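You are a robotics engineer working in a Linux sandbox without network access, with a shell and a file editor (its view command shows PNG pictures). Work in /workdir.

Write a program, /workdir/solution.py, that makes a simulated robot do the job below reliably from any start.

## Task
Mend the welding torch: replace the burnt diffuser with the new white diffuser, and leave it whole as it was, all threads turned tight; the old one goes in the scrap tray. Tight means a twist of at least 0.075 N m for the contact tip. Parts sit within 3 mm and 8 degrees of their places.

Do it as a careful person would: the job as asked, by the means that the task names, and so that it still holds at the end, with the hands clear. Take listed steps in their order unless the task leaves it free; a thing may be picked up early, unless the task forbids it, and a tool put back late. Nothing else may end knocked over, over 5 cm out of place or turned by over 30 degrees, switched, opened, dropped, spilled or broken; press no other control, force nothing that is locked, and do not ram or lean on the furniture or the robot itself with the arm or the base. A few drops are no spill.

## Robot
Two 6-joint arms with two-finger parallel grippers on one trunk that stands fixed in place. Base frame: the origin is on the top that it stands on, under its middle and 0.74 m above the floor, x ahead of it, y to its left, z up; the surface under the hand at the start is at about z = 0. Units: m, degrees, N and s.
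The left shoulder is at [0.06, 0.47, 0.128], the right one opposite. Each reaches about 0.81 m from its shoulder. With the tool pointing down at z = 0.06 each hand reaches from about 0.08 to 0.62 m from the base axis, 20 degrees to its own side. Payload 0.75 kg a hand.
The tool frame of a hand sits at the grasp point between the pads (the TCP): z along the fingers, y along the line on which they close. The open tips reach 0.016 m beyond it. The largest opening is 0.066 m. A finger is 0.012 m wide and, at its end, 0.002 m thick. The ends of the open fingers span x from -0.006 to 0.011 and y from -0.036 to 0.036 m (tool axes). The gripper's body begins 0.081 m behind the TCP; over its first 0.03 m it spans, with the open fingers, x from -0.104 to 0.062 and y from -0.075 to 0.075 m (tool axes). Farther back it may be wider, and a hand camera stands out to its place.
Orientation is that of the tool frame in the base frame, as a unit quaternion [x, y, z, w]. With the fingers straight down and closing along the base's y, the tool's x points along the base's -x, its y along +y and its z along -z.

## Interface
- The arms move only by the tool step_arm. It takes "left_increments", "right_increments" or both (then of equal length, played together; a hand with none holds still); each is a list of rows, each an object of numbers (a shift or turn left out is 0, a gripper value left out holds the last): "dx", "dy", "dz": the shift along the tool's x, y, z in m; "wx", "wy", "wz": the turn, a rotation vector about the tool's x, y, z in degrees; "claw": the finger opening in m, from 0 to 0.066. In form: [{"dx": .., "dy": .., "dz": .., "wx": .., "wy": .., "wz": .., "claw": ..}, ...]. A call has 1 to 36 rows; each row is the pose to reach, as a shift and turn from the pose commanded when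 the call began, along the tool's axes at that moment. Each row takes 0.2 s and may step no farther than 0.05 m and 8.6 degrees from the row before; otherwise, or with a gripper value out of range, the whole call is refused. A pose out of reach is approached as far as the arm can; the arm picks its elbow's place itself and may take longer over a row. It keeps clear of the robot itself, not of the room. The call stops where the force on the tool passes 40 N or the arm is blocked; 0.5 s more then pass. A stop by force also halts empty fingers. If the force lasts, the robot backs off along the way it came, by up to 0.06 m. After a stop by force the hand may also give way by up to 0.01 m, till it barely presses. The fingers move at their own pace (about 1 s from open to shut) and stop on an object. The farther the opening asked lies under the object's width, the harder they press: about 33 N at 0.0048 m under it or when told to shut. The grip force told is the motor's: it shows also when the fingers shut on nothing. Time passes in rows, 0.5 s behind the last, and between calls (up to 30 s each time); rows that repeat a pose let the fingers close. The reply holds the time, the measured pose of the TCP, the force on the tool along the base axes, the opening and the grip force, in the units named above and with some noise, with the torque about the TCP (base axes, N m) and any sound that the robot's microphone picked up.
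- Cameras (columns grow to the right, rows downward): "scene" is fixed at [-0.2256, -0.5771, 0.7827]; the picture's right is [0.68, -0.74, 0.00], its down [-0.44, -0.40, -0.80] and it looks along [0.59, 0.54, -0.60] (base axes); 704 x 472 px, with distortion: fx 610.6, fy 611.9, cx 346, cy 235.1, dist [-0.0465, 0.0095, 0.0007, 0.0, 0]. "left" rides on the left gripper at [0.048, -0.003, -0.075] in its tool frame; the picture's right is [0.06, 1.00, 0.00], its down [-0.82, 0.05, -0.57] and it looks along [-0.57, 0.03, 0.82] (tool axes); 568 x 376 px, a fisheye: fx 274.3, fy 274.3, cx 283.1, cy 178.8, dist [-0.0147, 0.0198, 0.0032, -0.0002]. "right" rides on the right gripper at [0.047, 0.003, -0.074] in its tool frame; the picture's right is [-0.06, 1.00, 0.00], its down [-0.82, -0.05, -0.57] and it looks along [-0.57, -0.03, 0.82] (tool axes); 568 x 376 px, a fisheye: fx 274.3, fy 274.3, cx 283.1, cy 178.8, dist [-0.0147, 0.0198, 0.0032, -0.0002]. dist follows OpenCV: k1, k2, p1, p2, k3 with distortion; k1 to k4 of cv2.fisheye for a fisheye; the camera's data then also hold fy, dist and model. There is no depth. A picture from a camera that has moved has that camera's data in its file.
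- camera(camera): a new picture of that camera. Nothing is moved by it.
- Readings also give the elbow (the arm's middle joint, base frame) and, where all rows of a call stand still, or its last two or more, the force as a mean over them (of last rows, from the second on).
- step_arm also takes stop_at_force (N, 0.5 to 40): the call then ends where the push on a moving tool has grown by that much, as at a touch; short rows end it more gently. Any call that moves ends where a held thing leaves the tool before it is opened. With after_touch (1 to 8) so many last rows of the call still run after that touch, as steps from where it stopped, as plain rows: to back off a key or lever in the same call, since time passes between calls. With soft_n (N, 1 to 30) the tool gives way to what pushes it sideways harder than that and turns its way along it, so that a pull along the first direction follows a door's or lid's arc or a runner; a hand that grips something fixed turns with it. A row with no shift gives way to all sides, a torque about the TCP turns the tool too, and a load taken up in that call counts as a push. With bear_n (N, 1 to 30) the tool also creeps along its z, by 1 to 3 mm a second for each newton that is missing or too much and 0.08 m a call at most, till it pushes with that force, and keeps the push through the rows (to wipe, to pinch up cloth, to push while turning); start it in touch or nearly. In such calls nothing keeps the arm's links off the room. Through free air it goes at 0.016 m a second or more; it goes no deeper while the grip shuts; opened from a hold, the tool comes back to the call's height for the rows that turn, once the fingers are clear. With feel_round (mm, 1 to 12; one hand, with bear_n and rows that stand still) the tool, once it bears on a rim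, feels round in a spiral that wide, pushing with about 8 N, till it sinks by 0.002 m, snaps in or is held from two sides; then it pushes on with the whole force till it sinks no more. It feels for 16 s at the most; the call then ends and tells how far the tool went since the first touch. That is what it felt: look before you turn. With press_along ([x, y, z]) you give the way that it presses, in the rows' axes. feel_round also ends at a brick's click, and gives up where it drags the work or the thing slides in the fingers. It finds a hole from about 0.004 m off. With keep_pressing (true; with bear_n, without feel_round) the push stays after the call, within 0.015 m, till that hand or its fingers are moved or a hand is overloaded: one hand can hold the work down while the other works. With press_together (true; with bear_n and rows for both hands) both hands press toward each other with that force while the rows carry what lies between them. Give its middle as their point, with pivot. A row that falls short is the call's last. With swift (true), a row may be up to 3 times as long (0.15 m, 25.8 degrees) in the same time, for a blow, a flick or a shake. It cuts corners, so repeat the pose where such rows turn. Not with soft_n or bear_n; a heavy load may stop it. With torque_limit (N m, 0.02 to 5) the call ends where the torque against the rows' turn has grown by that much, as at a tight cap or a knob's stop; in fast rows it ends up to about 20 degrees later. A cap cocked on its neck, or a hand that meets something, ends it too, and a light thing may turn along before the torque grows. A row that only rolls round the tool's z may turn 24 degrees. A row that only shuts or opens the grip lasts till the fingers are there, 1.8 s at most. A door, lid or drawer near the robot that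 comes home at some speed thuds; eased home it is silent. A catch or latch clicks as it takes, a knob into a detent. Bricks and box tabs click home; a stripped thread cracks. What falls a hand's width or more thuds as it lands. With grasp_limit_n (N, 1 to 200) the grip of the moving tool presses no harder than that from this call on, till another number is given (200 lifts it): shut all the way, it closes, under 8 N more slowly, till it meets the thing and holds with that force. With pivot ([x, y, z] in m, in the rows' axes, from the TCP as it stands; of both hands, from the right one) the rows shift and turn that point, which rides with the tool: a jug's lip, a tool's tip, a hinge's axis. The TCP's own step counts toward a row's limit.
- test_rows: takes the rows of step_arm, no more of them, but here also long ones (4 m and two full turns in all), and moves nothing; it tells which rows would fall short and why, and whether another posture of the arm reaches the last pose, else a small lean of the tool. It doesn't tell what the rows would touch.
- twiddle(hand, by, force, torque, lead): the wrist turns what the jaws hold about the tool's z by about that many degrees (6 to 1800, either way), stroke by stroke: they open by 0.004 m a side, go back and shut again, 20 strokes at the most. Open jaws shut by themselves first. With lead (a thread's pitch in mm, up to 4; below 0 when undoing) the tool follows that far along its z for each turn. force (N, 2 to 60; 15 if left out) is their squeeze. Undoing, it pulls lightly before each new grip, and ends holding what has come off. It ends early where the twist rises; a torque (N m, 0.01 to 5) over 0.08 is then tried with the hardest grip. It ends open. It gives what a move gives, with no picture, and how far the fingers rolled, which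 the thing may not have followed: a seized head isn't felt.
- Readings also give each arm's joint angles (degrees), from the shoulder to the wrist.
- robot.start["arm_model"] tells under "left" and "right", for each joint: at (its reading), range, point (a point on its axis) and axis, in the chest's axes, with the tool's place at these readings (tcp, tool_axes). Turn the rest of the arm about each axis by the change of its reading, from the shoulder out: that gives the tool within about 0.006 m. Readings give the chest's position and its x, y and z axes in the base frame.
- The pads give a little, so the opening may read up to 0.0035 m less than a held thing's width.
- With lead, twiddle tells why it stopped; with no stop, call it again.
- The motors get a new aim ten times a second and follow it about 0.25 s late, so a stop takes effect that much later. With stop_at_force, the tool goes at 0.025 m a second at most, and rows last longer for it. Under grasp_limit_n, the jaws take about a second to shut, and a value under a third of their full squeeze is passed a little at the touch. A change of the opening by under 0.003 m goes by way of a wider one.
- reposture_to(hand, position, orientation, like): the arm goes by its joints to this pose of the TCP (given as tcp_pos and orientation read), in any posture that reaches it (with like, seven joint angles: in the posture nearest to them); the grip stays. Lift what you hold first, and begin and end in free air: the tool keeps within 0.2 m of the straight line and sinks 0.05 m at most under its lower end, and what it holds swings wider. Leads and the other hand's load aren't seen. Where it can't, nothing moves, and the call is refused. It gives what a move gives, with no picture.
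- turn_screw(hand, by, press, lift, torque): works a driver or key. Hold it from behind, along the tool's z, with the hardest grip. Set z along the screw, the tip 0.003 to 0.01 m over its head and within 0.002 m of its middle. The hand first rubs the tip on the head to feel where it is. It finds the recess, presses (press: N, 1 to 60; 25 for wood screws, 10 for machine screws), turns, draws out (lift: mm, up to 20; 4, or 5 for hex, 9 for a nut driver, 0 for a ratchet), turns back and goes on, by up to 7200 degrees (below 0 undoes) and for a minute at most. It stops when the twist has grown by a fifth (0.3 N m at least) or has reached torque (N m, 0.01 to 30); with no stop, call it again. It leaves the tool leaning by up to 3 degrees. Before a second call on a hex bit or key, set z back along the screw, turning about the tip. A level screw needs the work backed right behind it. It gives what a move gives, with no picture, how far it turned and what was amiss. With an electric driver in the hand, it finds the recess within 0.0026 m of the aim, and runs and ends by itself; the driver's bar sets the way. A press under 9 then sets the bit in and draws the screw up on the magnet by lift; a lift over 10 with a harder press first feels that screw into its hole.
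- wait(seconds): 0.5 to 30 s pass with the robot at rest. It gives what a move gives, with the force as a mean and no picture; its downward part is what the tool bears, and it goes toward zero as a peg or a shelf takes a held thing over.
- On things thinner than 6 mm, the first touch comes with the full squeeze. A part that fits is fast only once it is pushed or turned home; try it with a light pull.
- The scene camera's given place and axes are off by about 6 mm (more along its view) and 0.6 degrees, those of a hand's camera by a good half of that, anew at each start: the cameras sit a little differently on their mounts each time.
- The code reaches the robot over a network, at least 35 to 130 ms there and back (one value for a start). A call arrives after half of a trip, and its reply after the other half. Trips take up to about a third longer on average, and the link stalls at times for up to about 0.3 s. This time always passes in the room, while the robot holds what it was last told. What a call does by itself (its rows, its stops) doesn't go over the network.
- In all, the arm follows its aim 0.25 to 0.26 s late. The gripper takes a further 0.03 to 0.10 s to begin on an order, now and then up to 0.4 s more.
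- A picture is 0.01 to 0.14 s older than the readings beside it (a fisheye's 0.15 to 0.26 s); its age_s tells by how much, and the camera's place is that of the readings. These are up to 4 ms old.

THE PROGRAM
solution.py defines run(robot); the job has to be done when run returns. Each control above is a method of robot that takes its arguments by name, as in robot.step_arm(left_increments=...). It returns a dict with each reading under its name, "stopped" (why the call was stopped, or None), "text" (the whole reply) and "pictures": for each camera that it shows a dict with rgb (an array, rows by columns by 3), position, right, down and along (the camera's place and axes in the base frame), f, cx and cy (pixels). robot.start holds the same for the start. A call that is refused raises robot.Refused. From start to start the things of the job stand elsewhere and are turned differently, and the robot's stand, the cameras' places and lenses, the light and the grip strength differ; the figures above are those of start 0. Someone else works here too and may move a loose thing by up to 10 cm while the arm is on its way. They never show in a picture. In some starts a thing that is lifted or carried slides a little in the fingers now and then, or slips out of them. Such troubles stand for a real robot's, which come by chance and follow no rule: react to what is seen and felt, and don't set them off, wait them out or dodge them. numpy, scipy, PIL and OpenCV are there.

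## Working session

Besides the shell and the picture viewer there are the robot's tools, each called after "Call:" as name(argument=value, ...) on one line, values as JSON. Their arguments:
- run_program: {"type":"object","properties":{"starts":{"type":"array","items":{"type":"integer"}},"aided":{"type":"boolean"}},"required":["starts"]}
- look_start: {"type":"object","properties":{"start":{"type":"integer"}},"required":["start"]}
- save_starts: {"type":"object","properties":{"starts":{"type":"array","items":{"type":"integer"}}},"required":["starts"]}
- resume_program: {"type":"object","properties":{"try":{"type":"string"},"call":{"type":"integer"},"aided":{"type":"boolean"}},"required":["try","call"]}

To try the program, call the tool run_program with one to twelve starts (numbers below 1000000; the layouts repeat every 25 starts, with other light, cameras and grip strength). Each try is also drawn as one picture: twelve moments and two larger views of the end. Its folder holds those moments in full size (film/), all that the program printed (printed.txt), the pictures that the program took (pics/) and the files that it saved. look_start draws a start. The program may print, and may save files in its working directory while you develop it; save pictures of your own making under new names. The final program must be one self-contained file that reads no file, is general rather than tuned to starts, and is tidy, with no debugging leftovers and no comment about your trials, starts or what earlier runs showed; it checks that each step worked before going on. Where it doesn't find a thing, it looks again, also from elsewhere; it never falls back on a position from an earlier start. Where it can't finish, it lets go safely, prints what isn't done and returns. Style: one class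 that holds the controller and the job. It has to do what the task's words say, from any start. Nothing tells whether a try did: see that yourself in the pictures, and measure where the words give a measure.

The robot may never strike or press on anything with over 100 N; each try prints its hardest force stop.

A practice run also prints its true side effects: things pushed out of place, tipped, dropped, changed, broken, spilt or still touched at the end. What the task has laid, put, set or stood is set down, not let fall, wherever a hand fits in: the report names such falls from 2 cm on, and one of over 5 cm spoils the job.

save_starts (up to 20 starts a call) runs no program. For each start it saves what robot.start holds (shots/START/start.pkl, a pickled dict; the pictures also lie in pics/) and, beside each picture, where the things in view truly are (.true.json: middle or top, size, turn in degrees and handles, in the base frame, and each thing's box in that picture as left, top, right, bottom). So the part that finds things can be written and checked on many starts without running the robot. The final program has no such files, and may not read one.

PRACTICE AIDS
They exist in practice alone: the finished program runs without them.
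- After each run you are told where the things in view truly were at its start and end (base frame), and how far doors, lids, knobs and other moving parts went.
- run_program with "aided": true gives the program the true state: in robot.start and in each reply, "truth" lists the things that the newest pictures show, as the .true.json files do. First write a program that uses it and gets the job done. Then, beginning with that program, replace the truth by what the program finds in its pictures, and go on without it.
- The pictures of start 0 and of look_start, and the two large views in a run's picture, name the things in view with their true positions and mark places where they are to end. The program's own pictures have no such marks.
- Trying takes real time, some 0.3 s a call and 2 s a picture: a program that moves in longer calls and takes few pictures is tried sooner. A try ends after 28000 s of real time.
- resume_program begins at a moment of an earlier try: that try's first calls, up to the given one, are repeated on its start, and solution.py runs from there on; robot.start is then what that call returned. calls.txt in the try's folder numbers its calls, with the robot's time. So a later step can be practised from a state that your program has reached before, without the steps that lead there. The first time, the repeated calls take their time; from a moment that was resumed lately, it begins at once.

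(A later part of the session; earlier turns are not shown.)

```bash
cd /workdir && cat src/a_head.py src/b_arm.py
```

```text
"""Mend a welding torch with two arms: swap its burnt diffuser for the new white one.

Places are given in the torch's frame: the origin is on the table under the torch's head, z points up
and y toward the parts rack. A part's own frame has its origin in the middle of its lower end and z
along its axis. Every thing is modelled as a few convex pieces, which serve both to find it in the
hand cameras' pictures and to keep the hands clear of it.
"""
from itertools import chain, product
from types import SimpleNamespace

import cv2
import numpy as np
from numpy.linalg import inv, norm
from scipy.spatial import ConvexHull
from scipy.spatial.distance import cdist

UP = np.array([0.0, 0.0, 1.0])
STILL = np.eye(4)


def unit(v):
    return v / (norm(v, axis=-1, keepdims=True) + 1e-12)


def rot(vector):
    return cv2.Rodrigues(np.asarray(vector, float))[0]


def rotvec(matrix):
    return cv2.Rodrigues(np.ascontiguousarray(matrix[:3, :3]))[0].ravel()


def frame(origin=(0, 0, 0), axes=np.eye(3)):
    pose = np.eye(4)
    pose[:3, :3], pose[:3, 3] = axes, origin
    return pose


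def spin(degrees, axis=2):
    return frame(axes=rot(np.radians(degrees) * np.eye(3)[axis]))


def nudge(change):
    """The pose that a rotation vector and a shift, six numbers in all, stand for."""
    return frame(change[3:6], rot(change[:3]))


def apply(pose, points):
    return np.asarray(points) @ pose[:3, :3].T + pose[:3, 3]


def gap(start, end):
    """The rotation vector and the shift that lead from one pose to another."""
    return np.r_[rotvec(end[:3, :3] @ start[:3, :3].T), end[:3, 3] - start[:3, 3]]


def tool(place, heading, lean=0.0):
    """A tool pose whose camera faces the heading, with the fingers tipped that way from straight down."""
    return frame(place) @ spin(heading) @ spin(180 - lean, 1)


def tones(rgb):
    """Colours on a scale on which the light's tint is an offset and its brightness counts little."""
    logs = np.log(np.asarray(rgb, np.float32) + 8)
    return logs - 0.6 * logs.mean(-1, keepdims=True)


def piece(points, colour=None, solid=True):
    """A convex piece of a thing. One without a colour only hides what lies behind it."""
    points = np.array(points, float)
    planes = np.unique(ConvexHull(points).equations.round(6), axis=0) if solid else None
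    return SimpleNamespace(points=points, colour=colour, planes=planes)


def block(xs, ys, zs, colour=None):
    return piece(list(product(xs, ys, zs)), colour, solid=len(zs) > 1)


def lathe(profile, colour=None, at=(0, 0), sides=24):
    """A turned piece with the given (radius, height) profile; a single pair gives a flat disc."""
    angles = np.arange(sides) * 2 * np.pi / sides
    points = [(at[0] + r * np.cos(a), at[1] + r * np.sin(a), z) for r, z in profile for a in angles]
    return piece(points, colour, solid=len(profile) > 1)


def rod(start, end, radius):
    corners = unit(np.array([p for p in product((-1, 0, 1), repeat=3) if any(p)], float)) * radius
    return piece(np.vstack([corners + start, corners + end]))


TABLE, BLUE, SLATE, PAPER = (135, 170, 150), (80, 165, 225), (80, 82, 92), (235, 240, 238)
BLACK, HOLE, STEEL, RED = (45, 48, 50), (25, 22, 18), (205, 205, 205), (190, 45, 60)
BRASS, BRIGHT_BRASS, COPPER = (120, 115, 55), (225, 205, 115), (140, 80, 42)


def diffuser(side, end, bore):
    return [lathe([(0.01, 0), (0.01, 0.024)], side)] + [
        lathe([(r, z)], colour) for z in (0, 0.024) for r, colour in ((0.0098, end), (0.0066, bore))]


SHAPES = {
    "base": [block((-0.0448, 0.0448), (-0.11, 0.0396), (0, 0.008), BLUE),
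             block((-0.0853, -0.0147), (0.0965, 0.304), (0, 0.003), SLATE),
             block((-0.0853, -0.0147), (0.11, 0.2905), (0, 0.014), SLATE),
             *[lathe([(0.0037, 0.0092)], STEEL, at) for at in product((-0.033, 0.033), (-0.0986, 0.028))],
             *[block((-0.083, -0.0694), (y - 0.0273, y + 0.0273), (0.0142,), PAPER) for y in (0.1401, 0.2003, 0.2605)],
             lathe([(0.0077, 0.0142)], PAPER, (-0.05, 0.2003)),
             lathe([(0.0042, 0.0142)], HOLE, (-0.05, 0.2003)),
             lathe([(0.005, 0.014), (0.005, 0.025)], None, (-0.05, 0.1401), 8),
             lathe([(0.009, 0.014), (0.009, 0.025)], None, (-0.05, 0.2605), 8)],
    "torch": [piece([(x, y, z) for x in (-0.024, 0.024)
                     for y, z in ((-0.088, 0.008), (-0.088, 0.034), (-0.056, 0.034), (-0.024, 0.008))]),
              rod((0, -0.040, 0.030), (0, -0.036, 0.034), 0.0145),
              rod((0, -0.033, 0.038), (0, -0.008, 0.066), 0.010),
              rod((0, -0.008, 0.066), (0, 0, 0.082), 0.010),
              lathe([(0.0135, 0.090), (0.0135, 0.103)], BLACK),
              lathe([(0.011, 0.103), (0.011, 0.1235)], BRASS),
              lathe([(0.0104, 0.1245)], BRIGHT_BRASS),
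              lathe([(0.006, 0.1245), (0.006, 0.1485)], BRASS),
              lathe([(0.0056, 0.1495)], BRIGHT_BRASS),
              lathe([(0.0045, 0.1495)], HOLE)],
    "nozzle": [lathe([(0.0135, 0), (0.0135, 0.062), (0.0102, 0.084)], (100, 115, 108)),
               lathe([(0.0115, 0)], HOLE), lathe([(0.01, 0.084)], (165, 165, 165)), lathe([(0.0079, 0.084)], HOLE)],
    "tip": [lathe([(0.003, 0), (0.003, 0.0095)], COPPER),
            lathe([(0.00866, 0.0095), (0.00866, 0.025)], COPPER, sides=6),
            lathe([(0.006, 0.025), (0.006, 0.036), (0.0036, 0.045)], COPPER),
            lathe([(0.0034, 0.045)], (190, 110, 60))],
    "old diffuser": diffuser((48, 46, 46), (60, 58, 58), HOLE),
    "new diffuser": diffuser((185, 190, 190), (240, 242, 240), (110, 112, 112)),
    "tray": [block((-0.0515, 0.0515), (-0.0615, 0.0615), (0, 0.004), RED)] + [
        piece([(x * (0.0515 + z / 10), y * (0.0615 + z / 10), z) for x in xs for y in ys for z in (0, 0.03)], RED)
        for wall in ((-1, -0.95), (0.95, 1)) for xs, ys in ((wall, (-1, 1)), ((-1, 1), wall))],
    "leaflet": [piece([(x, y, z) for x, z in ((0, 0), (0.135, 0.265), (0.193, 0)) for y in (-0.21, 0.21)])],
}
# Points on the leaflet's face, just inside its lower edge and its sides, and the same just outside.
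LEAFLET_RIM = np.array([[(0.51 * z, y, z) for y, z in [(y, 0.012 * s) for y in np.linspace(-0.2, 0.2, 30)] + [
    (side * (0.21 - 0.01 * s), z) for side in (-1, 1) for z in np.linspace(0.01, 0.13, 8)]] for s in (1, -1)])

NOZZLE, TIP, OLD, NEW = "nozzle", "tip", "old diffuser", "new diffuser"
# Each part's size; where on its axis it is gripped, by which point of the pads; and on the torch the
# height of its seat and the height at which its lower end first meets anything.
PARTS = {
    NOZZLE: SimpleNamespace(width=0.027, length=0.084, hold=0.048, pad=(0.001, 0, 0.004), seat=0.103, entry=0.185),
    TIP: SimpleNamespace(width=0.015, length=0.045, hold=0.024, pad=(0.0, 0, 0.008), seat=0.140, entry=0.1495),
    OLD: SimpleNamespace(width=0.020, length=0.024, hold=0.0145, pad=(0.002, 0, 0.008), seat=0.125, entry=0.1495),
    NEW: SimpleNamespace(width=0.020, length=0.024, hold=0.0145, pad=(0.002, 0, 0.008), seat=0.125, entry=0.1495),
}
SEATS = {name: frame((0, 0, part.seat)) for name, part in PARTS.items()}
STEM_TOP = 0.1495
PITCH, THREAD = 0.00125, 0.0054  # of the tip's thread, and how deep it goes in
BINDING, TIGHT = 0.09, 0.24  # the twists, with the wrist's friction, at which the tip begins to bind and is tight
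TIP_LOOSE = frame(UP * THREAD) @ SEATS[TIP]  # where the tip rests before its thread takes
SPARE = 0.013  # by how much the jaws open wider than a part
LEANS = (0, 15, -15, 25, -25, 33, -33, -38, 42, -42, 50, 57)  # angles between the fingers and a held part's axis

# The hand, in the tool's frame. A finger's y counts outward from its pad.
FINGER = np.array([[(x, y, z) for x in xs for y in ys] for z, xs, ys in (
    (0.016, (-0.002, 0.008), (0, 0.003)), (-0.026, (-0.018, 0.017), (0.002, 0.021)),
    (-0.065, (-0.029, 0.026), (0.004, 0.032)))])
HAND_BOXES = (((-0.024, 0.024), (-0.075, 0.075), (-0.105, -0.075)), ((-0.062, 0.062), (-0.03, 0.03), (-0.135, -0.081)),
              ((-0.104, -0.06), (-0.027, 0.027), (-0.11, -0.081)), ((-0.115, -0.06), (-0.027, 0.027), (-0.14, -0.09)))
FINGER_EDGES = np.array([[(-0.0208, 0.0052, -0.0358), (-0.002, -0.0001, 0.016)],
                         [(-0.002, -0.0001, 0.016), (0.0076, 0, 0.016)],
                         [(0.0083, 0.003, 0.0136), (0.0162, 0.0202, -0.0258)]])
FINGER_POINTS = np.vstack([a + (b - a) * t for a, b in zip(FINGER, FINGER[1:]) for t in np.linspace(0, 1, 7)])
FINGER_POINTS = np.vstack([FINGER_POINTS, (FINGER_POINTS[1::4] + FINGER_POINTS[3::4]) / 2])
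HAND_POINTS = np.array([p for box in HAND_BOXES for p in product(
    *[np.linspace(a, b, 2 + int((b - a) / 0.016)) for a, b in box])
    if any(np.isclose(c, ends).any() for c, ends in zip(p, box))])

WRIST, REACH = (0, 0, -0.2), 0.597  # the wrist in the tool's frame, and how far it may be from the shoulder
JOINTS = [0, 1, 3, 4, 5, 6]  # the moving ones among the seven that are read
TOUCH, PULL = 9.5, 14  # the forces, downward and upward, that are more than the joints' friction
PUSH = 25  # the force that presses the nozzle home


def hand_points(opening):
    """Points on the hand's surface, and the room that each should have."""
    fingers = FINGER_POINTS + [0, opening / 2, 0]
    points = np.vstack([fingers, fingers * [1, -1, 1], HAND_POINTS])
    return points, np.interp(-points[:, 2], [-0.016, 0.03, 0.08], [0.0025, 0.006, 0.013])


class TorchRepair:
    """The controller of both arms and the job. A step that fails raises RuntimeError."""

    def __init__(self, robot):
        self.robot = robot
        self.now = robot.start
        self.random = np.random.default_rng(0)
        self.arms = [self.describe_arm(name) for name in ("left", "right")]
        self.places = {}  # the known things that no hand holds
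        self.handled = set()  # the parts that have been picked up
        self.last_seen = {}
        self.turner = self.helper = None  # the arm that screws the tip, and the other
        self.tight = False

    def note(self, *words):
        pass


    def mark(self, tag):
        pass

    # ---- Arms ----

    def describe_arm(self, name):
        start = self.robot.start
        model, chest = start["arm_model"][name], np.array(start["chest position"])
        signs = np.array([1, 1, 1, 1, 1, 1] if name == "left" else [-1, 1, 1, -1, 1, -1])  # undo the mirroring
        arm = SimpleNamespace(
            name=name, signs=signs, at=np.radians(model["at"])[JOINTS] * signs, limits=np.radians(model["range"])[JOINTS],
            points=np.array(model["point"])[JOINTS] + chest, axes=unit(np.array(model["axis"])[JOINTS] * signs[:, None]),
            tool=frame(np.array(model["tcp"]) + chest, rot(rotvec(np.array(model["tool_axes"]).T))),
            base=STILL, tied=False, part=None, grasp=None, resting=False)
        # The estimated errors: six joint offsets, the camera's turn and shift on its mount, the base's shift.
        arm.error = np.zeros(15)
        arm.covariance = np.diag(np.r_[np.radians([3, 1.5, 1.5, 2.5, 2, 2]), [0.006] * 3, 0.002, 0.002, 0.004,
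                                       0.05, 0.05, 0.003] ** 2)
        picture = start["pictures"][name]
        axes = np.array([picture["right"], picture["down"], picture["along"]]).T
        arm.aim = self.reading(arm)
        arm.mount = inv(arm.aim) @ frame(picture["position"], rot(rotvec(axes)))
        arm.seen_at = self.joints(arm)
        return arm

    def other(self, arm):
        return self.arms[arm is self.arms[0]]

    def reading(self, arm):
        *vector, scalar = self.now[arm.name + "_orientation"]
        turn = unit(np.array(vector, float)) * 2 * np.arctan2(norm(vector), scalar)
        return frame(self.now[arm.name + "_tcp_pos"], rot(turn))

    def opening(self, arm):
        return self.now[arm.name + "_grip_width"]

    def upthrust(self, arm):
        """The upward force on the tool, the joints' friction included."""
        return self.now.get(arm.name + "_mean force", self.now[arm.name + "_wrist_force"])[2]

    def twist(self, arm):
        """The torque with which the tool is held back from a clockwise roll."""
        return -self.reading(arm)[:3, 2] @ self.now[arm.name + "_wrist_torque"]

    @staticmethod
    def forward(arm, q):
        """The tool's pose, its Jacobian and the joints' places in the robot's frame."""
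        pose, points, axes = np.eye(4), np.empty((6, 3)), np.empty((6, 3))
        for i, (point, axis, angle) in enumerate(zip(arm.points, arm.axes, q - arm.at)):
            points[i], axes[i], turn = apply(pose, point), pose[:3, :3] @ axis, rot(axis * angle)
            pose = pose @ frame(point - turn @ point, turn)
        pose = pose @ arm.tool
        return pose, np.vstack([axes.T, np.cross(axes, pose[:3, 3] - points).T]), points

    def joints(self, arm):
        """The joint angles, sharpened by the finer reading of the tool's position."""
        q = np.radians(self.now[arm.name + "_joint angles"])[JOINTS] * arm.signs
        pose, jacobian, _ = self.forward(arm, q)
        weights = np.repeat([1.0, 20.0], 3)
        slope = jacobian * weights[:, None]
        return q + np.linalg.solve(slope.T @ slope + 4 * np.eye(6), slope.T @ (weights * gap(pose, self.reading(arm))))

    def command(self, arm):
        """The joint angles that the arm was last told to take."""
        q = self.joints(arm)
        for _ in range(4):
            pose, jacobian, _ = self.forward(arm, q)
            q = q + np.linalg.solve(jacobian.T @ jacobian + 1e-6 * np.eye(6), jacobian.T @ gap(pose, arm.aim))
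        return q

    def stiction(self, arm, q):
        """How far each joint's command must lie below (first row) or above it before friction lets it move."""
        outreach = norm((self.forward(arm, q)[2][4] - arm.points[1])[:2])
        return np.radians([[-0.14, -0.85 - 3.5 * outreach, -0.65, -0.06, -0.2, -0.1],
                           [0.14, 0.05 - 0.8 * outreach, -0.02, 0.06, 0.12, 0.1]])

    def pose(self, arm, q=None, error=None):
        """Where the tool truly is in the torch's frame."""
        q, error = self.joints(arm) if q is None else q, arm.error if error is None else error
        return frame(error[12:]) @ arm.base @ self.forward(arm, q + error[:6])[0]

    @staticmethod
    def mount(arm, error=None):
        return arm.mount @ nudge((arm.error if error is None else error)[6:12])

    def camera(self, arm, q=None, error=None):
        return self.pose(arm, q, error) @ self.mount(arm, error)

    @staticmethod
    def shoulder(arm):
        return apply(arm.base, arm.points[1]) + arm.error[12:]

    def solve(self, arm, pose, q=None):
        """Joint angles that put the tool at a pose, the nearest to q if given; None if it's out of reach."""
        goal = inv(frame(arm.error[12:]) @ arm.base) @ pose
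        wrist = apply(goal, WRIST) - arm.points[1]
        if norm(wrist) > REACH:
            return None
        if q is None:
            azimuth = np.arctan2(wrist[1], wrist[0])
            roll = np.arctan2(-goal[0, 1], goal[1, 1]) - azimuth
            q = np.array([-azimuth, 0.3, 1.1, 0, 1.2, (roll + np.pi) % (2 * np.pi) - np.pi])
        weights = np.repeat([0.2, 1.0], 3)
        for _ in range(25):
            at, jacobian, _ = self.forward(arm, q + arm.error[:6])
            miss, slope = weights * gap(at, goal), jacobian * weights[:, None]
            if norm(miss) < 2e-5:
                inside = (q > arm.limits[:, 0] + 0.1) & (q < arm.limits[:, 1] - 0.1)
                return q if inside.all() and q[2] > 0.3 and q[4] > 0.3 else None
            change = np.linalg.solve(slope.T @ slope + 1e-5 * np.eye(6), slope.T @ miss)
            q = q + change * min(1, 0.5 / np.abs(change).max())
        return None

    def within_reach(self, arm, pose, point):
        """The pose, leant about a point of the tool just as far as the arm's length demands."""
        centre = apply(pose, point)
        axis = unit(np.cross(centre - self.shoulder(arm), UP))
        for angle in np.arange(0, 0.2, 0.005):
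            leant = frame(centre, rot(axis * angle)) @ frame(-centre) @ pose
            if norm(apply(leant, WRIST) - self.shoulder(arm)) < REACH:
                break
        return leant

    # ---- Moving ----

    def play(self, arm, commands, claw=None, **options):
        """Takes the arm's command through the given joint angles. Tells whether it wasn't stopped."""
        poses, last = [], self.command(arm)
        for q in commands:
            for count in range(1, 200):
                steps = [self.forward(arm, q)[0] for q in np.linspace(last, q, count + 1)]
                gaps = np.array([gap(a, b) for a, b in zip(steps, steps[1:])])
                if norm(gaps[:, :3], axis=1).max() < np.radians(8) and norm(gaps[:, 3:], axis=1).max() < 0.04:
                    break
            poses, last = poses + steps[1:], q
        for first in range(0, len(poses), 36):
            rows = []
            for pose in poses[first:first + 36]:
                change = inv(arm.aim) @ pose
                values = np.r_[change[:3, 3], np.degrees(rotvec(change))].tolist()
                rows.append(dict(zip(("dx", "dy", "dz", "wx", "wy", "wz"), values), **({"claw": claw} if claw else {})))
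            self.now = self.robot.step_arm(**{arm.name + "_increments": rows}, **options)
            arm.aim = pose
            if self.now["stopped"] or "short" in self.now["text"]:
                self.resume(arm)
                return False
        return True

    def resume(self, arm):
        """After a stop, makes the place where the arm stands its command."""
        pose = self.reading(arm)
        turn = rotvec(pose)
        self.now = self.robot.reposture_to(
            hand=arm.name, position=pose[:3, 3].tolist(), like=self.now[arm.name + "_joint angles"],
            orientation=np.r_[unit(turn) * np.sin(norm(turn) / 2), np.cos(norm(turn) / 2)].tolist())
        arm.aim = pose

    def jaws(self, arm, claw, **options):
        self.now = self.robot.step_arm(**{arm.name + "_increments": [{"claw": claw}]}, **options)

    def roll(self, arm, degrees, pace=23, **options):
        """Rolls the hand, counterclockwise from above for degrees over 0. Tells whether it wasn't stopped."""
        calls = int(np.ceil(abs(degrees) / min(120, 36 * pace)))
        for _ in range(calls):
            angles = np.linspace(0, -degrees / calls, 1 + int(np.ceil(abs(degrees) / calls / pace)))[1:]
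            self.now = self.robot.step_arm(**{arm.name + "_increments": [{"wz": a} for a in angles.tolist()]}, **options)
            arm.aim = arm.aim @ spin(angles[-1])
            if self.now["stopped"] or "short" in self.now["text"]:
                self.resume(arm)
                return False
        return True

    def check_hold(self, arm):
        name = arm.part
        if name and self.opening(arm) < PARTS[name].width / 2:
            self.last_seen[name], arm.part = self.pose(arm)[:3, 3] * [1, 1, 0], None
            raise RuntimeError("the %s slipped out of the fingers" % name)

    def relax(self, arm):
        """Takes away any push or pull without moving the arm."""
        q = self.joints(arm)
        self.play(arm, [q + self.stiction(arm, q).mean(0)])

    def steer(self, arm, goal, point=(0, 0, 0)):
        """One short move that takes a point of the tool toward its place at the goal pose.

        A joint that has to turn back ends up less exactly, so it is left alone unless it is needed."""
        q, goal = self.joints(arm), self.within_reach(arm, goal, point)
        tension, pose, band = self.command(arm) - q, self.pose(arm, q), self.stiction(arm, q)
        weights = np.array([0.05, 0.05, 0.02, 1, 1, 0.5])
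        miss = weights * gap(pose @ frame(point), goal @ frame(point))
        slope = np.array([weights * gap(pose @ frame(point), self.pose(arm, q + 1e-4 * e) @ frame(point)) / 1e-4
                          for e in np.eye(6)]).T
        best = None
        for moving in product((0, 1), repeat=6):
            change = np.linalg.lstsq(slope * moving, miss, rcond=None)[0] * moving
            needed = np.where(change > 0, np.maximum(tension, band[1]), np.minimum(tension, band[0]))
            doubt = (0.0004 + 0.25 * np.abs(needed - tension) ** 0.5 * 0.07) * moving
            cost = norm(slope @ change - miss) ** 2 + norm(slope * doubt) ** 2
            if best is None or cost < best[0]:
                best = cost, q + change + np.where(moving, needed, band.mean(0))
        if not self.play(arm, [best[1]] * 3):
            raise RuntimeError("the %s arm was stopped" % arm.name)
        self.check_hold(arm)

    def settle(self, arm, goal, point=(0, 0, 0), within=0.0005):
        goal = self.within_reach(arm, goal, point)
        for _ in range(7):
            miss = gap(self.pose(arm) @ frame(point), goal @ frame(point))
            self.note("   settle", np.degrees(miss[:3]).round(2), (miss[3:] * 1e3).round(2))
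            if norm(miss[3:5]) < within and abs(miss[5]) < 0.002 and norm(miss[:2]) < 0.02:
                return
            self.steer(arm, goal, point)

    def feed(self, arm, goal, step, point=(0, 0, 0), force=None, guided=False):
        """Moves the tool up or down, step by step, till it is level with the goal pose or is held back
        with the given force. Gives the distance left. A guided tool isn't steered sideways."""
        way = np.sign(step)
        for _ in range(80):
            pose = self.pose(arm)
            left = (apply(goal, point) - apply(pose, point))[2] * way
            if left < 0.001:
                break
            stride = min(abs(step), left) * way
            self.steer(arm, frame(UP * stride) @ pose if guided else frame(UP * (stride - left * way)) @ goal, point)
            went = (apply(self.pose(arm), point) - apply(pose, point))[2]
            self.note("   feed", (np.array([stride, went, left - went * way]) * 1e3).round(1),
                      (gap(self.pose(arm) @ frame(point), goal @ frame(point))[3:5] * 1e3).round(1),
                      self.now.get(arm.name + "_mean force"))
            if went / stride < 0.6 and -way * self.upthrust(arm) > (force or (PULL if way > 0 else TOUCH)):
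                return left - went * way
        return left

    def ladder(self, arm, q, width):
        """Joint angles that draw the hand up from q rung by rung, and aside or inward where it must."""
        rungs = [q]
        while len(rungs) < 9 and self.pose(arm, rungs[-1])[2, 3] < 0.33:
            pose, best = self.pose(arm, rungs[-1]), (-np.inf, None)
            inward = unit((self.shoulder(arm) - pose[:3, 3]) * [1, 1, 0])
            for step in ((40, 0, 0), (40, 25, 0), (20, 45, 0), (40, -25, 0), (40, 10, 25), (40, 10, -25)):
                shift = frame(np.array(step) / 1000 @ [UP, inward, np.cross(UP, inward)])
                q = self.solve(arm, self.within_reach(arm, shift @ pose, (0, 0, 0)), rungs[-1]) if best[0] < 1.3 else None
                if q is not None:
                    room = min(self.clearance(arm, at, width, passing=True) for at in (q, (q + rungs[-1]) / 2))
                    best = max(best, (room, q), key=lambda option: option[0])
            if best[1] is None:
                break
            rungs.append(best[1])
        return rungs

    def travel(self, arm, goal, claw=None):
        """Goes to the given joint angles, drawing the arm up on the way as far as the things need."""
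        def clear(a, b):
            count = 2 + int(np.abs((b - a) * [1, 1, 1, 0.5, 0.5, 0.3]).max() / 0.025)
            between = self.random.permutation(np.linspace(a, b, count))
            return all(self.clearance(arm, q, width, passing=True) >= enough - (1 - share) * abs(enough) for q in between)

        start, width = self.joints(arm), max(self.opening(arm), claw or 0)
        enough = min([1.0] + [self.clearance(arm, q, width, passing=True) for q in (start, goal)])
        ups, downs = (self.ladder(arm, q, width) for q in (start, goal))
        for share, (i, j) in product((0.85, 0.5), sorted(product(range(len(ups)), range(len(downs))), key=sum)):
            path = ups[:i + 1] + downs[j::-1]
            if clear(ups[i], downs[j]) and all(map(clear, path, path[1:])):
                break
        else:
            raise RuntimeError("no clear way for the %s arm" % arm.name)
        commands, tension = [], np.clip(self.command(arm) - start, *self.stiction(arm, start))
        for a, b in zip(path, path[1:]):
            if np.abs(b - a).max() > 0.002:
                low, high = self.stiction(arm, b)
                tension = np.where(np.abs(b - a) < 0.002, tension, np.where(b > a, high, low))
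                commands += [a + tension] * (not commands) + [b + tension]
        self.note("travel", arm.name, i, j, share, round(enough, 2), np.degrees(goal).round())
        if not self.play(arm, commands, claw):
            raise RuntimeError("the %s arm was stopped on its way" % arm.name)
        self.check_hold(arm)

    def rest(self, arm):
        """Takes a hand out of the other's way, to its own side of the table."""
        if not arm.resting:
            place = apply(arm.base, (0.24, np.sign(arm.points[1][1]) * 0.5, 0.26)) + arm.error[12:]
            self.travel(arm, self.solve(arm, tool(place, np.degrees(rotvec(arm.base)[2]))))
            arm.resting = True

    def go(self, arm, goal, claw=None):
        """Travels once the other arm is out of the way."""
        self.rest(self.other(arm))
        arm.resting = False
        self.travel(arm, goal, claw)
```

```bash
cd /workdir && cat src/c_vision.py src/d_plan.py
```

```text
    # ---- Seeing ----

    @staticmethod
    def project(picture, points):
        """Where points given in a hand camera's frame show in its fisheye picture."""
        k = picture["dist"]
        off_axis = np.hypot(points[..., 0], points[..., 1]) + 1e-12
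        angle = np.arctan2(off_axis, points[..., 2])
        square = np.minimum(angle ** 2, 2.0)
        scale = angle * (1 + square * (k[0] + square * (k[1] + square * (k[2] + square * k[3])))) / off_axis
        return points[..., :2] * scale[..., None] * [picture["f"], picture["fy"]] + [picture["cx"], picture["cy"]]

    @staticmethod
    def sample(image, pixels):
        flat = pixels.reshape(len(pixels), -1, 2).astype(np.float32)
        values = cv2.remap(image, flat, None, cv2.INTER_LINEAR, borderMode=cv2.BORDER_REPLICATE)
        return values.reshape(pixels.shape[:-1] + image.shape[2:])

    def develop(self, arm, picture):
        """Adds to a picture a smoothed copy and a mask of what the fingers and the lens's rim hide."""
        picture = dict(picture, smooth=cv2.GaussianBlur(picture["rgb"].astype(np.float32), (0, 0), 0.6))
        rows, columns = np.indices(picture["rgb"].shape[:2])
        hidden = np.uint8((np.hypot(columns - picture["cx"], rows - picture["cy"]) > 290) | (rows > 350))
        half = self.now[arm.name + "_grip_width"] / 2
        for side in (-1, 1):
            points = apply(inv(self.mount(arm)), (FINGER.reshape(-1, 3) + [0, half, 0]) * [1, side, 1])
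            cv2.fillConvexPoly(hidden, cv2.convexHull(np.int32(self.project(picture, points).round())), 1)
        picture["hidden"] = cv2.dilate(hidden, np.ones((5, 5), np.uint8)) > 0
        return picture

    @staticmethod
    def silhouette(points, eye):
        """Evenly spaced points round a convex piece's outline as seen from the eye."""
        ahead = unit(unit(points - eye).mean(0))
        across = unit(np.cross(ahead, [0.3, 0.8, 0.1]))
        flat = (points - eye) @ np.c_[across, np.cross(ahead, across)]
        flat /= np.maximum((points - eye) @ ahead, 1e-3)[:, None]
        corners = cv2.convexHull(np.float32(flat), returnPoints=False)[:, 0]
        loop = points[np.r_[corners, corners[0]]]
        along = np.r_[0, np.cumsum(norm(np.diff(unit(loop - eye), axis=0), axis=1))]
        steps = np.linspace(0, along[-1], max(20, int(along[-1] / 0.014)), endpoint=False)
        return np.array([np.interp(steps, along, loop[:, i]) for i in range(3)]).T

    def draw(self, picture, things):
        """Paints the things, given as {name: pose in the camera's frame} from back to front.

        Gives an image of piece numbers (0 is the table) and the pieces with their outlines."""
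        numbers = np.zeros(picture["hidden"].shape, np.uint8)
        drawn = [SimpleNamespace(name="table", colour=TABLE)]
        for name, pose in things.items():
            eye = inv(pose)[:3, 3]
            for part in sorted(SHAPES[name], key=lambda p: -round(np.abs(p.points[:, 2] - eye[2]).min(), 5)
                               * (not p.points[:, 2].min() < eye[2] < p.points[:, 2].max())):
                points = self.silhouette(part.points, eye)
                seen = apply(pose, points)
                if unit(seen.mean(0))[2] > 0:
                    pixels = self.project(picture, seen)
                    cv2.fillPoly(numbers, [np.int32((pixels * 16).round())], len(drawn), shift=4)
                    drawn.append(SimpleNamespace(name=name, colour=part.colour, points=points, pixels=pixels))
        return numbers, drawn

    def expected_edges(self, picture, things, wanted):
        """The outline points that should show of the wanted things, given as {name: pose to list it at}.

        Each row holds a point, the way out in the picture, the colour step, and the piece's width."""
        numbers, drawn = self.draw(picture, things)
        colours = np.array([PAPER if d.name == "leaflet" else d.colour or [np.nan] * 3 for d in drawn], float)
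        size = np.array(numbers.shape[::-1])
        edges = [np.zeros((0, 9))]
        for number, d in enumerate(drawn):
            if d.name not in wanted or d.colour is None:
                continue
            along = np.roll(d.pixels, -1, 0) - np.roll(d.pixels, 1, 0)
            outward = unit(along[:, ::-1] * [1, -1])
            inner, outer = (tuple(np.clip((d.pixels + outward * s).round(), 0, size - 1).astype(int).T[::-1])
                            for s in (-1.0, 1.6))
            step = colours[number] - colours[numbers[outer]]
            step -= 0.6 * step.mean(1, keepdims=True)
            shows = (numbers[inner] == number) & (numbers[outer] < number) & (norm(step, axis=1) > 20)
            shows &= ~picture["hidden"][outer] & (d.pixels > 3).all(1) & (d.pixels < size - 4).all(1)
            width = 8 * cv2.contourArea(np.float32(d.pixels)) / norm(along, axis=1).sum()
            edges.append(np.c_[apply(wanted[d.name], d.points), outward, unit(step), np.full(len(step), width)][shows])
        return np.vstack(edges)

    def fit(self, picture, edges_at, view, spread):
        """Finds the change x, of covariance `spread`, at which the expected edges meet the picture's.

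        view(x) takes the edges' points into the camera's frame and edges_at(x) lists the edges.
        Gives x, its covariance, and how many edges were found and expected."""
        def pixels(x, edges):
            return self.project(picture, apply(view(x), edges[:, :3]))

        def slopes(x, edges):
            at = pixels(x, edges)
            return at, np.stack([(pixels(x + 1e-5 * e, edges) - at) / 1e-5 for e in np.eye(len(x))], -1)

        def tone(at, edges):
            return np.einsum("e...c,ec->e...", self.sample(picture["smooth"], at), edges[:, 5:8])

        x, prior, root = np.zeros(len(spread)), inv(spread), np.linalg.cholesky(spread)
        for scale, apart in ((1.3, 3.0), (0.3, 1.5)):
            edges = edges_at(x)
            if len(edges) < 12:
                return x, spread, 0, len(edges)
            edges = edges[::1 + len(edges) // 250]
            at, slope = slopes(x, edges)
            tries = np.vstack([0 * x, self.random.normal(size=(3000, len(x))) @ root.T * scale])
            moved, out = at[:, None] + (slope @ tries.T).transpose(0, 2, 1), edges[:, None, 3:5] * apart
            score = np.clip(tone(moved - out, edges) - tone(moved + out, edges), 0, 30).mean(0)
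            x = x + tries[np.argmax(score - 0.1 * ((x + tries) @ prior * (x + tries)).sum(1))]
        for reach in (7, 5, 3, 2, 2):
            edges = edges_at(x)
            edges = edges[edges[:, 8] > reach]
            if len(edges) < 12:
                return x, spread, 0, len(edges)
            at, slope = slopes(x, edges)
            slope = np.einsum("eix,ei->ex", slope, edges[:, 3:5])
            offsets = np.arange(-reach - 1, reach + 1.1, 0.5)
            profile = tone(at[:, None] + edges[:, None, 3:5] * offsets[:, None], edges)
            fall = profile[:, :-2] - profile[:, 2:]
            crests = fall[:, 1:-1] * (fall[:, 1:-1] >= np.maximum(fall[:, :-2], fall[:, 2:]))
            peak = np.argmax(crests * np.exp(-0.5 * (offsets[2:-2] / reach) ** 2), 1)
            before, best, after = (fall[np.arange(len(edges)), peak + i] for i in range(3))
            found = (best > 4) & (best >= before) & (best >= after)
            miss = offsets[2 + peak] + 0.25 * (before - after) / np.minimum(before - 2 * best + after, -1e-6)
            change = 0 * x
            for width in (1.0, 0.6, 0.4, 0.3, 0.3):
                weight = found / (1 + ((slope @ change - miss) / (width * reach)) ** 2) ** 1.5 / (0.5 * reach) ** 2
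                information = prior + (slope.T * weight) @ slope
                change = np.linalg.solve(information, (slope.T * weight) @ miss - prior @ x)
            x = x + change
        self.last = (edges, miss - slope @ change, found)
        return x, inv(information), int((found & (np.abs(slope @ change - miss) < 1)).sum()), len(edges)

    def in_view(self, camera, **supposed):
        """The known things' poses in a camera's frame, from back to front."""
        places = dict(self.places, **{arm.part: self.pose(arm) @ arm.grasp for arm in self.arms if arm.part})
        places.update(supposed)
        depth = {"leaflet": -3, "tray": -2, "base": -1, "torch": 0.1}
        shown = [name for name in places if places[name] is not None]
        shown.sort(key=lambda name: depth.get(name) or apply(places[name], UP * PARTS[name].length)[2])
        return {name: inv(camera) @ places[name] for name in shown}

    @staticmethod
    def correct(arm, slope, change, left):
        """Updates an arm's error estimate from what was learnt about some functions of it."""
        spread = slope @ arm.covariance @ slope.T
        gain = arm.covariance @ slope.T @ inv(spread)
        arm.error, arm.covariance = arm.error + gain @ change, arm.covariance - gain @ (spread - left) @ gain.T

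    def calibrate(self, arm, picture):
        """Finds from the fingers' outlines how the camera sits on the hand."""
        def view(x):
            return inv(self.mount(arm, arm.error + slope.T @ x))

        def edges_at(x):
            edges = []
            for side in (-1, 1):
                ends = (FINGER_EDGES + [0, self.opening(arm) / 2, 0]) * [1, side, 1]
                middle = self.project(picture, apply(view(x), ends.mean((0, 1))))
                for (start, end), count in zip(ends, (22, 8, 18)):
                    points = np.linspace(start, end, count)
                    pixels = self.project(picture, apply(view(x), points))
                    outward = unit(np.gradient(pixels, axis=0)[:, ::-1] * [1, -1])
                    outward *= np.sign(((pixels - middle) * outward).sum())
                    edges.append(np.c_[points, outward, np.full((count, 4), [-0.58, -0.58, -0.58, 20])][1:-1])
            return np.vstack(edges)

        slope = np.eye(15)[6:12]
        x, left, found, expected = self.fit(picture, edges_at, view, slope @ arm.covariance @ slope.T)
        self.note("calibrate", arm.name, found, expected, np.degrees(x[:3]).round(2), (x[3:] * 1e3).round(1))
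        if found > 0.6 * expected:
            self.correct(arm, slope, x, left)
        return found > 0.6 * expected

    def camera_slope(self, arm):
        """How the camera's pose, in its own frame, changes with the arm's errors."""
        q = self.joints(arm)
        changes = [inv(self.camera(arm, q)) @ self.camera(arm, q, arm.error + 1e-4 * e) for e in np.eye(15)]
        return np.array([np.r_[rotvec(change), change[:3, 3]] / 1e-4 for change in changes]).T

    def refine(self, arm, picture):
        """Corrects the arm's error estimate from the way that the fixture shows in its camera."""
        camera, slope = self.camera(arm), self.camera_slope(arm)
        fixed = ["base", "torch"] + [name for name in (NOZZLE, TIP) if self.home(name)]

        def edges_at(x):
            seen_from = camera @ nudge(x)
            held = {arm.part: seen_from @ inv(self.mount(arm)) @ arm.grasp} if arm.part else {}
            return self.expected_edges(picture, self.in_view(seen_from, **held), {n: self.places[n] for n in fixed})

        x, left, found, expected = self.fit(
            picture, edges_at, lambda x: inv(camera @ nudge(x)), slope @ arm.covariance @ slope.T)
        self.note("refine", arm.name, found, expected, np.degrees(x[:3]).round(2), (x[3:] * 1e3).round(1))
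        if found >= max(25, 0.6 * expected):
            self.correct(arm, slope, x, left)
        return found >= max(25, 0.6 * expected)

    def locate(self, picture, name, place, about, doubt):
        """Fits a part's outline near a supposed place, letting it turn and shift in the frame `about` by
        the six standard deviations in doubt. Gives the place and the share of its outline that was found."""
        def moved(x):
            return about @ nudge(x) @ inv(about) @ place

        def edges_at(x):
            return self.expected_edges(picture, self.in_view(picture["camera"], **{name: moved(x)}), {name: STILL})

        x, _, found, expected = self.fit(
            picture, edges_at, lambda x: inv(picture["camera"]) @ moved(x), np.diag(np.square(doubt) + 1e-10))
        self.note("locate", name, found, expected, np.degrees(x[:3]).round(1), (x[3:] * 1e3).round(1))
        return moved(x), found / (expected + 5)

    def locate_along(self, picture, name, place, travel, turning=0.0):
        """The best fit of a part that may have slid along its own axis by up to a distance."""
        places = [place @ frame(UP * z) for z in np.linspace(0, travel, 2 + int(abs(travel) / 0.005))]
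        fits = [self.locate(picture, name, p, p, (0.004, 0.004, turning, 0.0006, 0.0006, 0.003)) for p in places]
        return max(fits, key=lambda fit: fit[1])

    def follow_grasp(self, arm, picture):
        """Corrects the held part's place in the hand where the picture clearly shows it slid or swung."""
        name, part, pose = arm.part, PARTS[arm.part], self.pose(arm)
        pads = pose @ frame(part.pad)
        _, best = self.locate(picture, name, pose @ arm.grasp, pads, (0.008, 0.008, 0, 0.0008, 0.0004, 0.0008))
        if best > 0.75:
            return
        top = apply(inv(arm.grasp), part.pad)[2] - part.length
        slid = self.locate_along(picture, name, pose @ arm.grasp @ frame(UP * 0.01), top - 0.016)
        swung = max((self.locate(picture, name, pads @ spin(angle, 1) @ inv(pads) @ place, pads,
                                 (0.008, 0.1, 0, 0.002, 0.0004, 0.002))
                     for place in (pose @ arm.grasp, slid[0]) for angle in (0, -15, 15)), key=lambda fit: fit[1])
        for place, share in (slid, swung):
            if share > max(0.6, best + 0.18):
                arm.grasp, best = inv(pose) @ place, share
                self.note("GRASP changed", name, round(share, 2), (arm.grasp[:3, 3] * 1e3).round(1))
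    # ---- Planning ----

    def distances(self, points, ignore=(), only=SHAPES):
        """How far each point is, at least, from the nearest known thing."""
        nearest = np.full(len(points), np.inf)
        for name, place in self.places.items():
            if name in only and name not in ignore:
                local = apply(inv(place), points)
                for part in SHAPES[name]:
                    if part.planes is not None:
                        nearest = np.minimum(nearest, (part.planes[:, :3] @ local.T + part.planes[:, 3:]).max(0))
        return nearest

    def body(self, arm, q, opening):
        """Points of the hand and the forearm, each with its radius and the room that it should have."""
        pose, _, joints = self.forward(arm, q + arm.error[:6])
        hand, room = hand_points(opening)
        links = np.vstack([np.linspace(joints[2], joints[4], 12), np.linspace(joints[4], apply(pose, (0, 0, -0.14)), 4)])
        points = apply(frame(arm.error[12:]) @ arm.base, np.vstack([apply(pose, hand), links]))
        return points, np.r_[0 * room, [0.04] * len(links)], np.r_[room, [0.02] * len(links)]

    def clearance(self, arm, q, opening, ignore=(), passing=False, load=None):
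        """The smallest ratio of room had to room wanted. A passing hand wants more, also for what it holds."""
        points, radii, room = self.body(arm, q, opening)
        name, grasp = load or (passing and arm.part, arm.grasp)
        if name:
            held = apply(self.pose(arm, q) @ grasp, SHAPES[name][0].points[::2])
            points, radii = np.vstack([points, held]), np.r_[radii, np.zeros(len(held))]
            room = np.r_[room, np.full(len(held), 0.002)]
        ratio = ((np.minimum(self.distances(points, ignore), points[:, 2]) - radii) / (room + 0.012 * passing)).min()
        if passing:
            other = self.other(arm)
            there, thick, _ = self.body(other, self.joints(other), self.opening(other))
            ratio = min(ratio, (cdist(points[::3], there[::3]) - radii[::3, None] - thick[::3]).min() / 0.04)
        return ratio

    @staticmethod
    def grasp_for(name, lean):
        """A part's pose in the tool's frame when it is gripped with the fingers leaning to its axis."""
        return frame(PARTS[name].pad) @ inv(tool((0, 0, PARTS[name].hold), 0, lean))

    @staticmethod
    def on_torch(place):
        return norm(place[:2, 3]) < 0.008 and place[2, 3] > 0.09

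    def access(self, arm, name, place, grasp, taking, roll=None, budget=np.inf):
        """The cheapest way for an arm to take a part from a place or to put it there, or None.

        Gives the place turned to suit, the tool's pose there, its opening, and the joint angles at which it
        hovers over it. Where room is short, a loose part is taken off centre: the closing fingers draw it in."""
        part, standing, on_torch = PARTS[name], place[2, 2] > 0.9, self.on_torch(place)
        ignore = [name] + [n for n in PARTS if on_torch and self.seated(n)]
        turns = [spin(angle) for angle in (range(0, 360, 60 if name == TIP else 10) if standing else (0, 180))]
        if name in (OLD, NEW) and not standing:
            turns += [frame((0, 0, part.length)) @ spin(180, 1) @ turn for turn in turns]
        height = part.length - part.hold + 0.024 if standing else 0.035
        height = max(height, on_torch * (part.entry - place[2, 3] + 0.014))

        def cramp(room):
            return 3 * max(0, 1.2 - room) if room > 0.4 else np.inf

        best = None
        for aside in (0, -0.008, 0.008, -0.016, 0.016) if taking and not on_torch else (0,):
            opening, options = part.width + SPARE + 2 * abs(aside), []
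            hand, wanted = hand_points(opening)
            for turned in (place @ turn for turn in turns if 40 * abs(aside) < budget and opening < 0.066):
                pose = turned @ inv(grasp) @ frame((0, aside, 0))
                if pose[2, 2] < -0.5 and norm(apply(pose, WRIST) - self.shoulder(arm)) < REACH:
                    points = apply(pose, hand)
                    least = cramp((np.minimum(self.distances(points, ignore), points[:, 2]) / wanted).min())
                    q = self.solve(arm, pose) if 40 * abs(aside) + least < budget else None
                    if q is not None:
                        strain = 0.3 * abs(q[3]) + max(0, 0.6 - q[2]) + max(0, 0.6 - q[4])
                        strain += 0.05 * q[5] ** 2 if roll is None else (q[5] - np.radians(roll)) ** 2
                        options.append((40 * abs(aside) + strain, least, turned, pose, q))
            for cost, least, turned, pose, q in sorted(options, key=lambda option: sum(option[:2])):
                if cost + least >= budget:
                    break
                path = [frame(UP * z) @ pose for z in np.linspace(0, height, 4)]
                path = [self.solve(arm, self.within_reach(arm, p, part.pad) if name == TIP else p, q) for p in path]
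                if all(q is not None for q in path):
                    rooms = [self.clearance(arm, q, opening, ignore) for q in path]
                    rooms += [self.clearance(arm, q, part.width, ignore, load=(name, grasp)) for q in path[1:] if aside]
                    cost += cramp(min(rooms))
                    if cost < budget:
                        budget, best = cost, SimpleNamespace(
                            cost=cost, place=turned, pose=pose, opening=opening, height=height, hover=path[-1])
        return best

    def plan(self, arms, name, source=None, goal=None):
        """The arm and the grasp that best take a part from one place to another, or None."""
        best = SimpleNamespace(cost=np.inf)
        for lean, arm in product(LEANS, arms):
            cost, grasp = abs(lean) / 60, self.grasp_for(name, lean)
            for place in (place for place in (goal, source) if place is not None):
                access = cost < best.cost and self.access(arm, name, place, grasp, place is source, None, best.cost - cost)
                cost += access.cost if access else np.inf
            if cost < best.cost:
                best = SimpleNamespace(cost=cost, arm=arm, grasp=grasp, lean=lean)
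        return best if best.cost < np.inf else None

    def free_spots(self, name, near):
        """Places on the table with room all round for a part to stand, the nearest to a point first."""
        spots = apply(self.arms[0].base, [(x, y, 0.01) for x in np.arange(0.13, 0.46, 0.03) for y in np.arange(-0.36, 0.37, 0.03)])
        room = np.minimum(self.distances(spots, [name]), norm(spots[:, :2], axis=1) - 0.05)
        room = np.min([room] + [norm((spots - self.shoulder(arm))[:, :2], axis=1) - 0.16 for arm in self.arms], axis=0)
        apart = np.minimum(self.distances(spots, [name], only=[n for n in PARTS if not self.seated(n)]), 0.16)
        order = np.argsort(norm((spots - near)[:, :2], axis=1) - 2 * np.minimum(room, 0.08) - 2 * apart)
        return [frame(spots[i] * [1, 1, 0]) for i in order if room[i] > 0.045]
```

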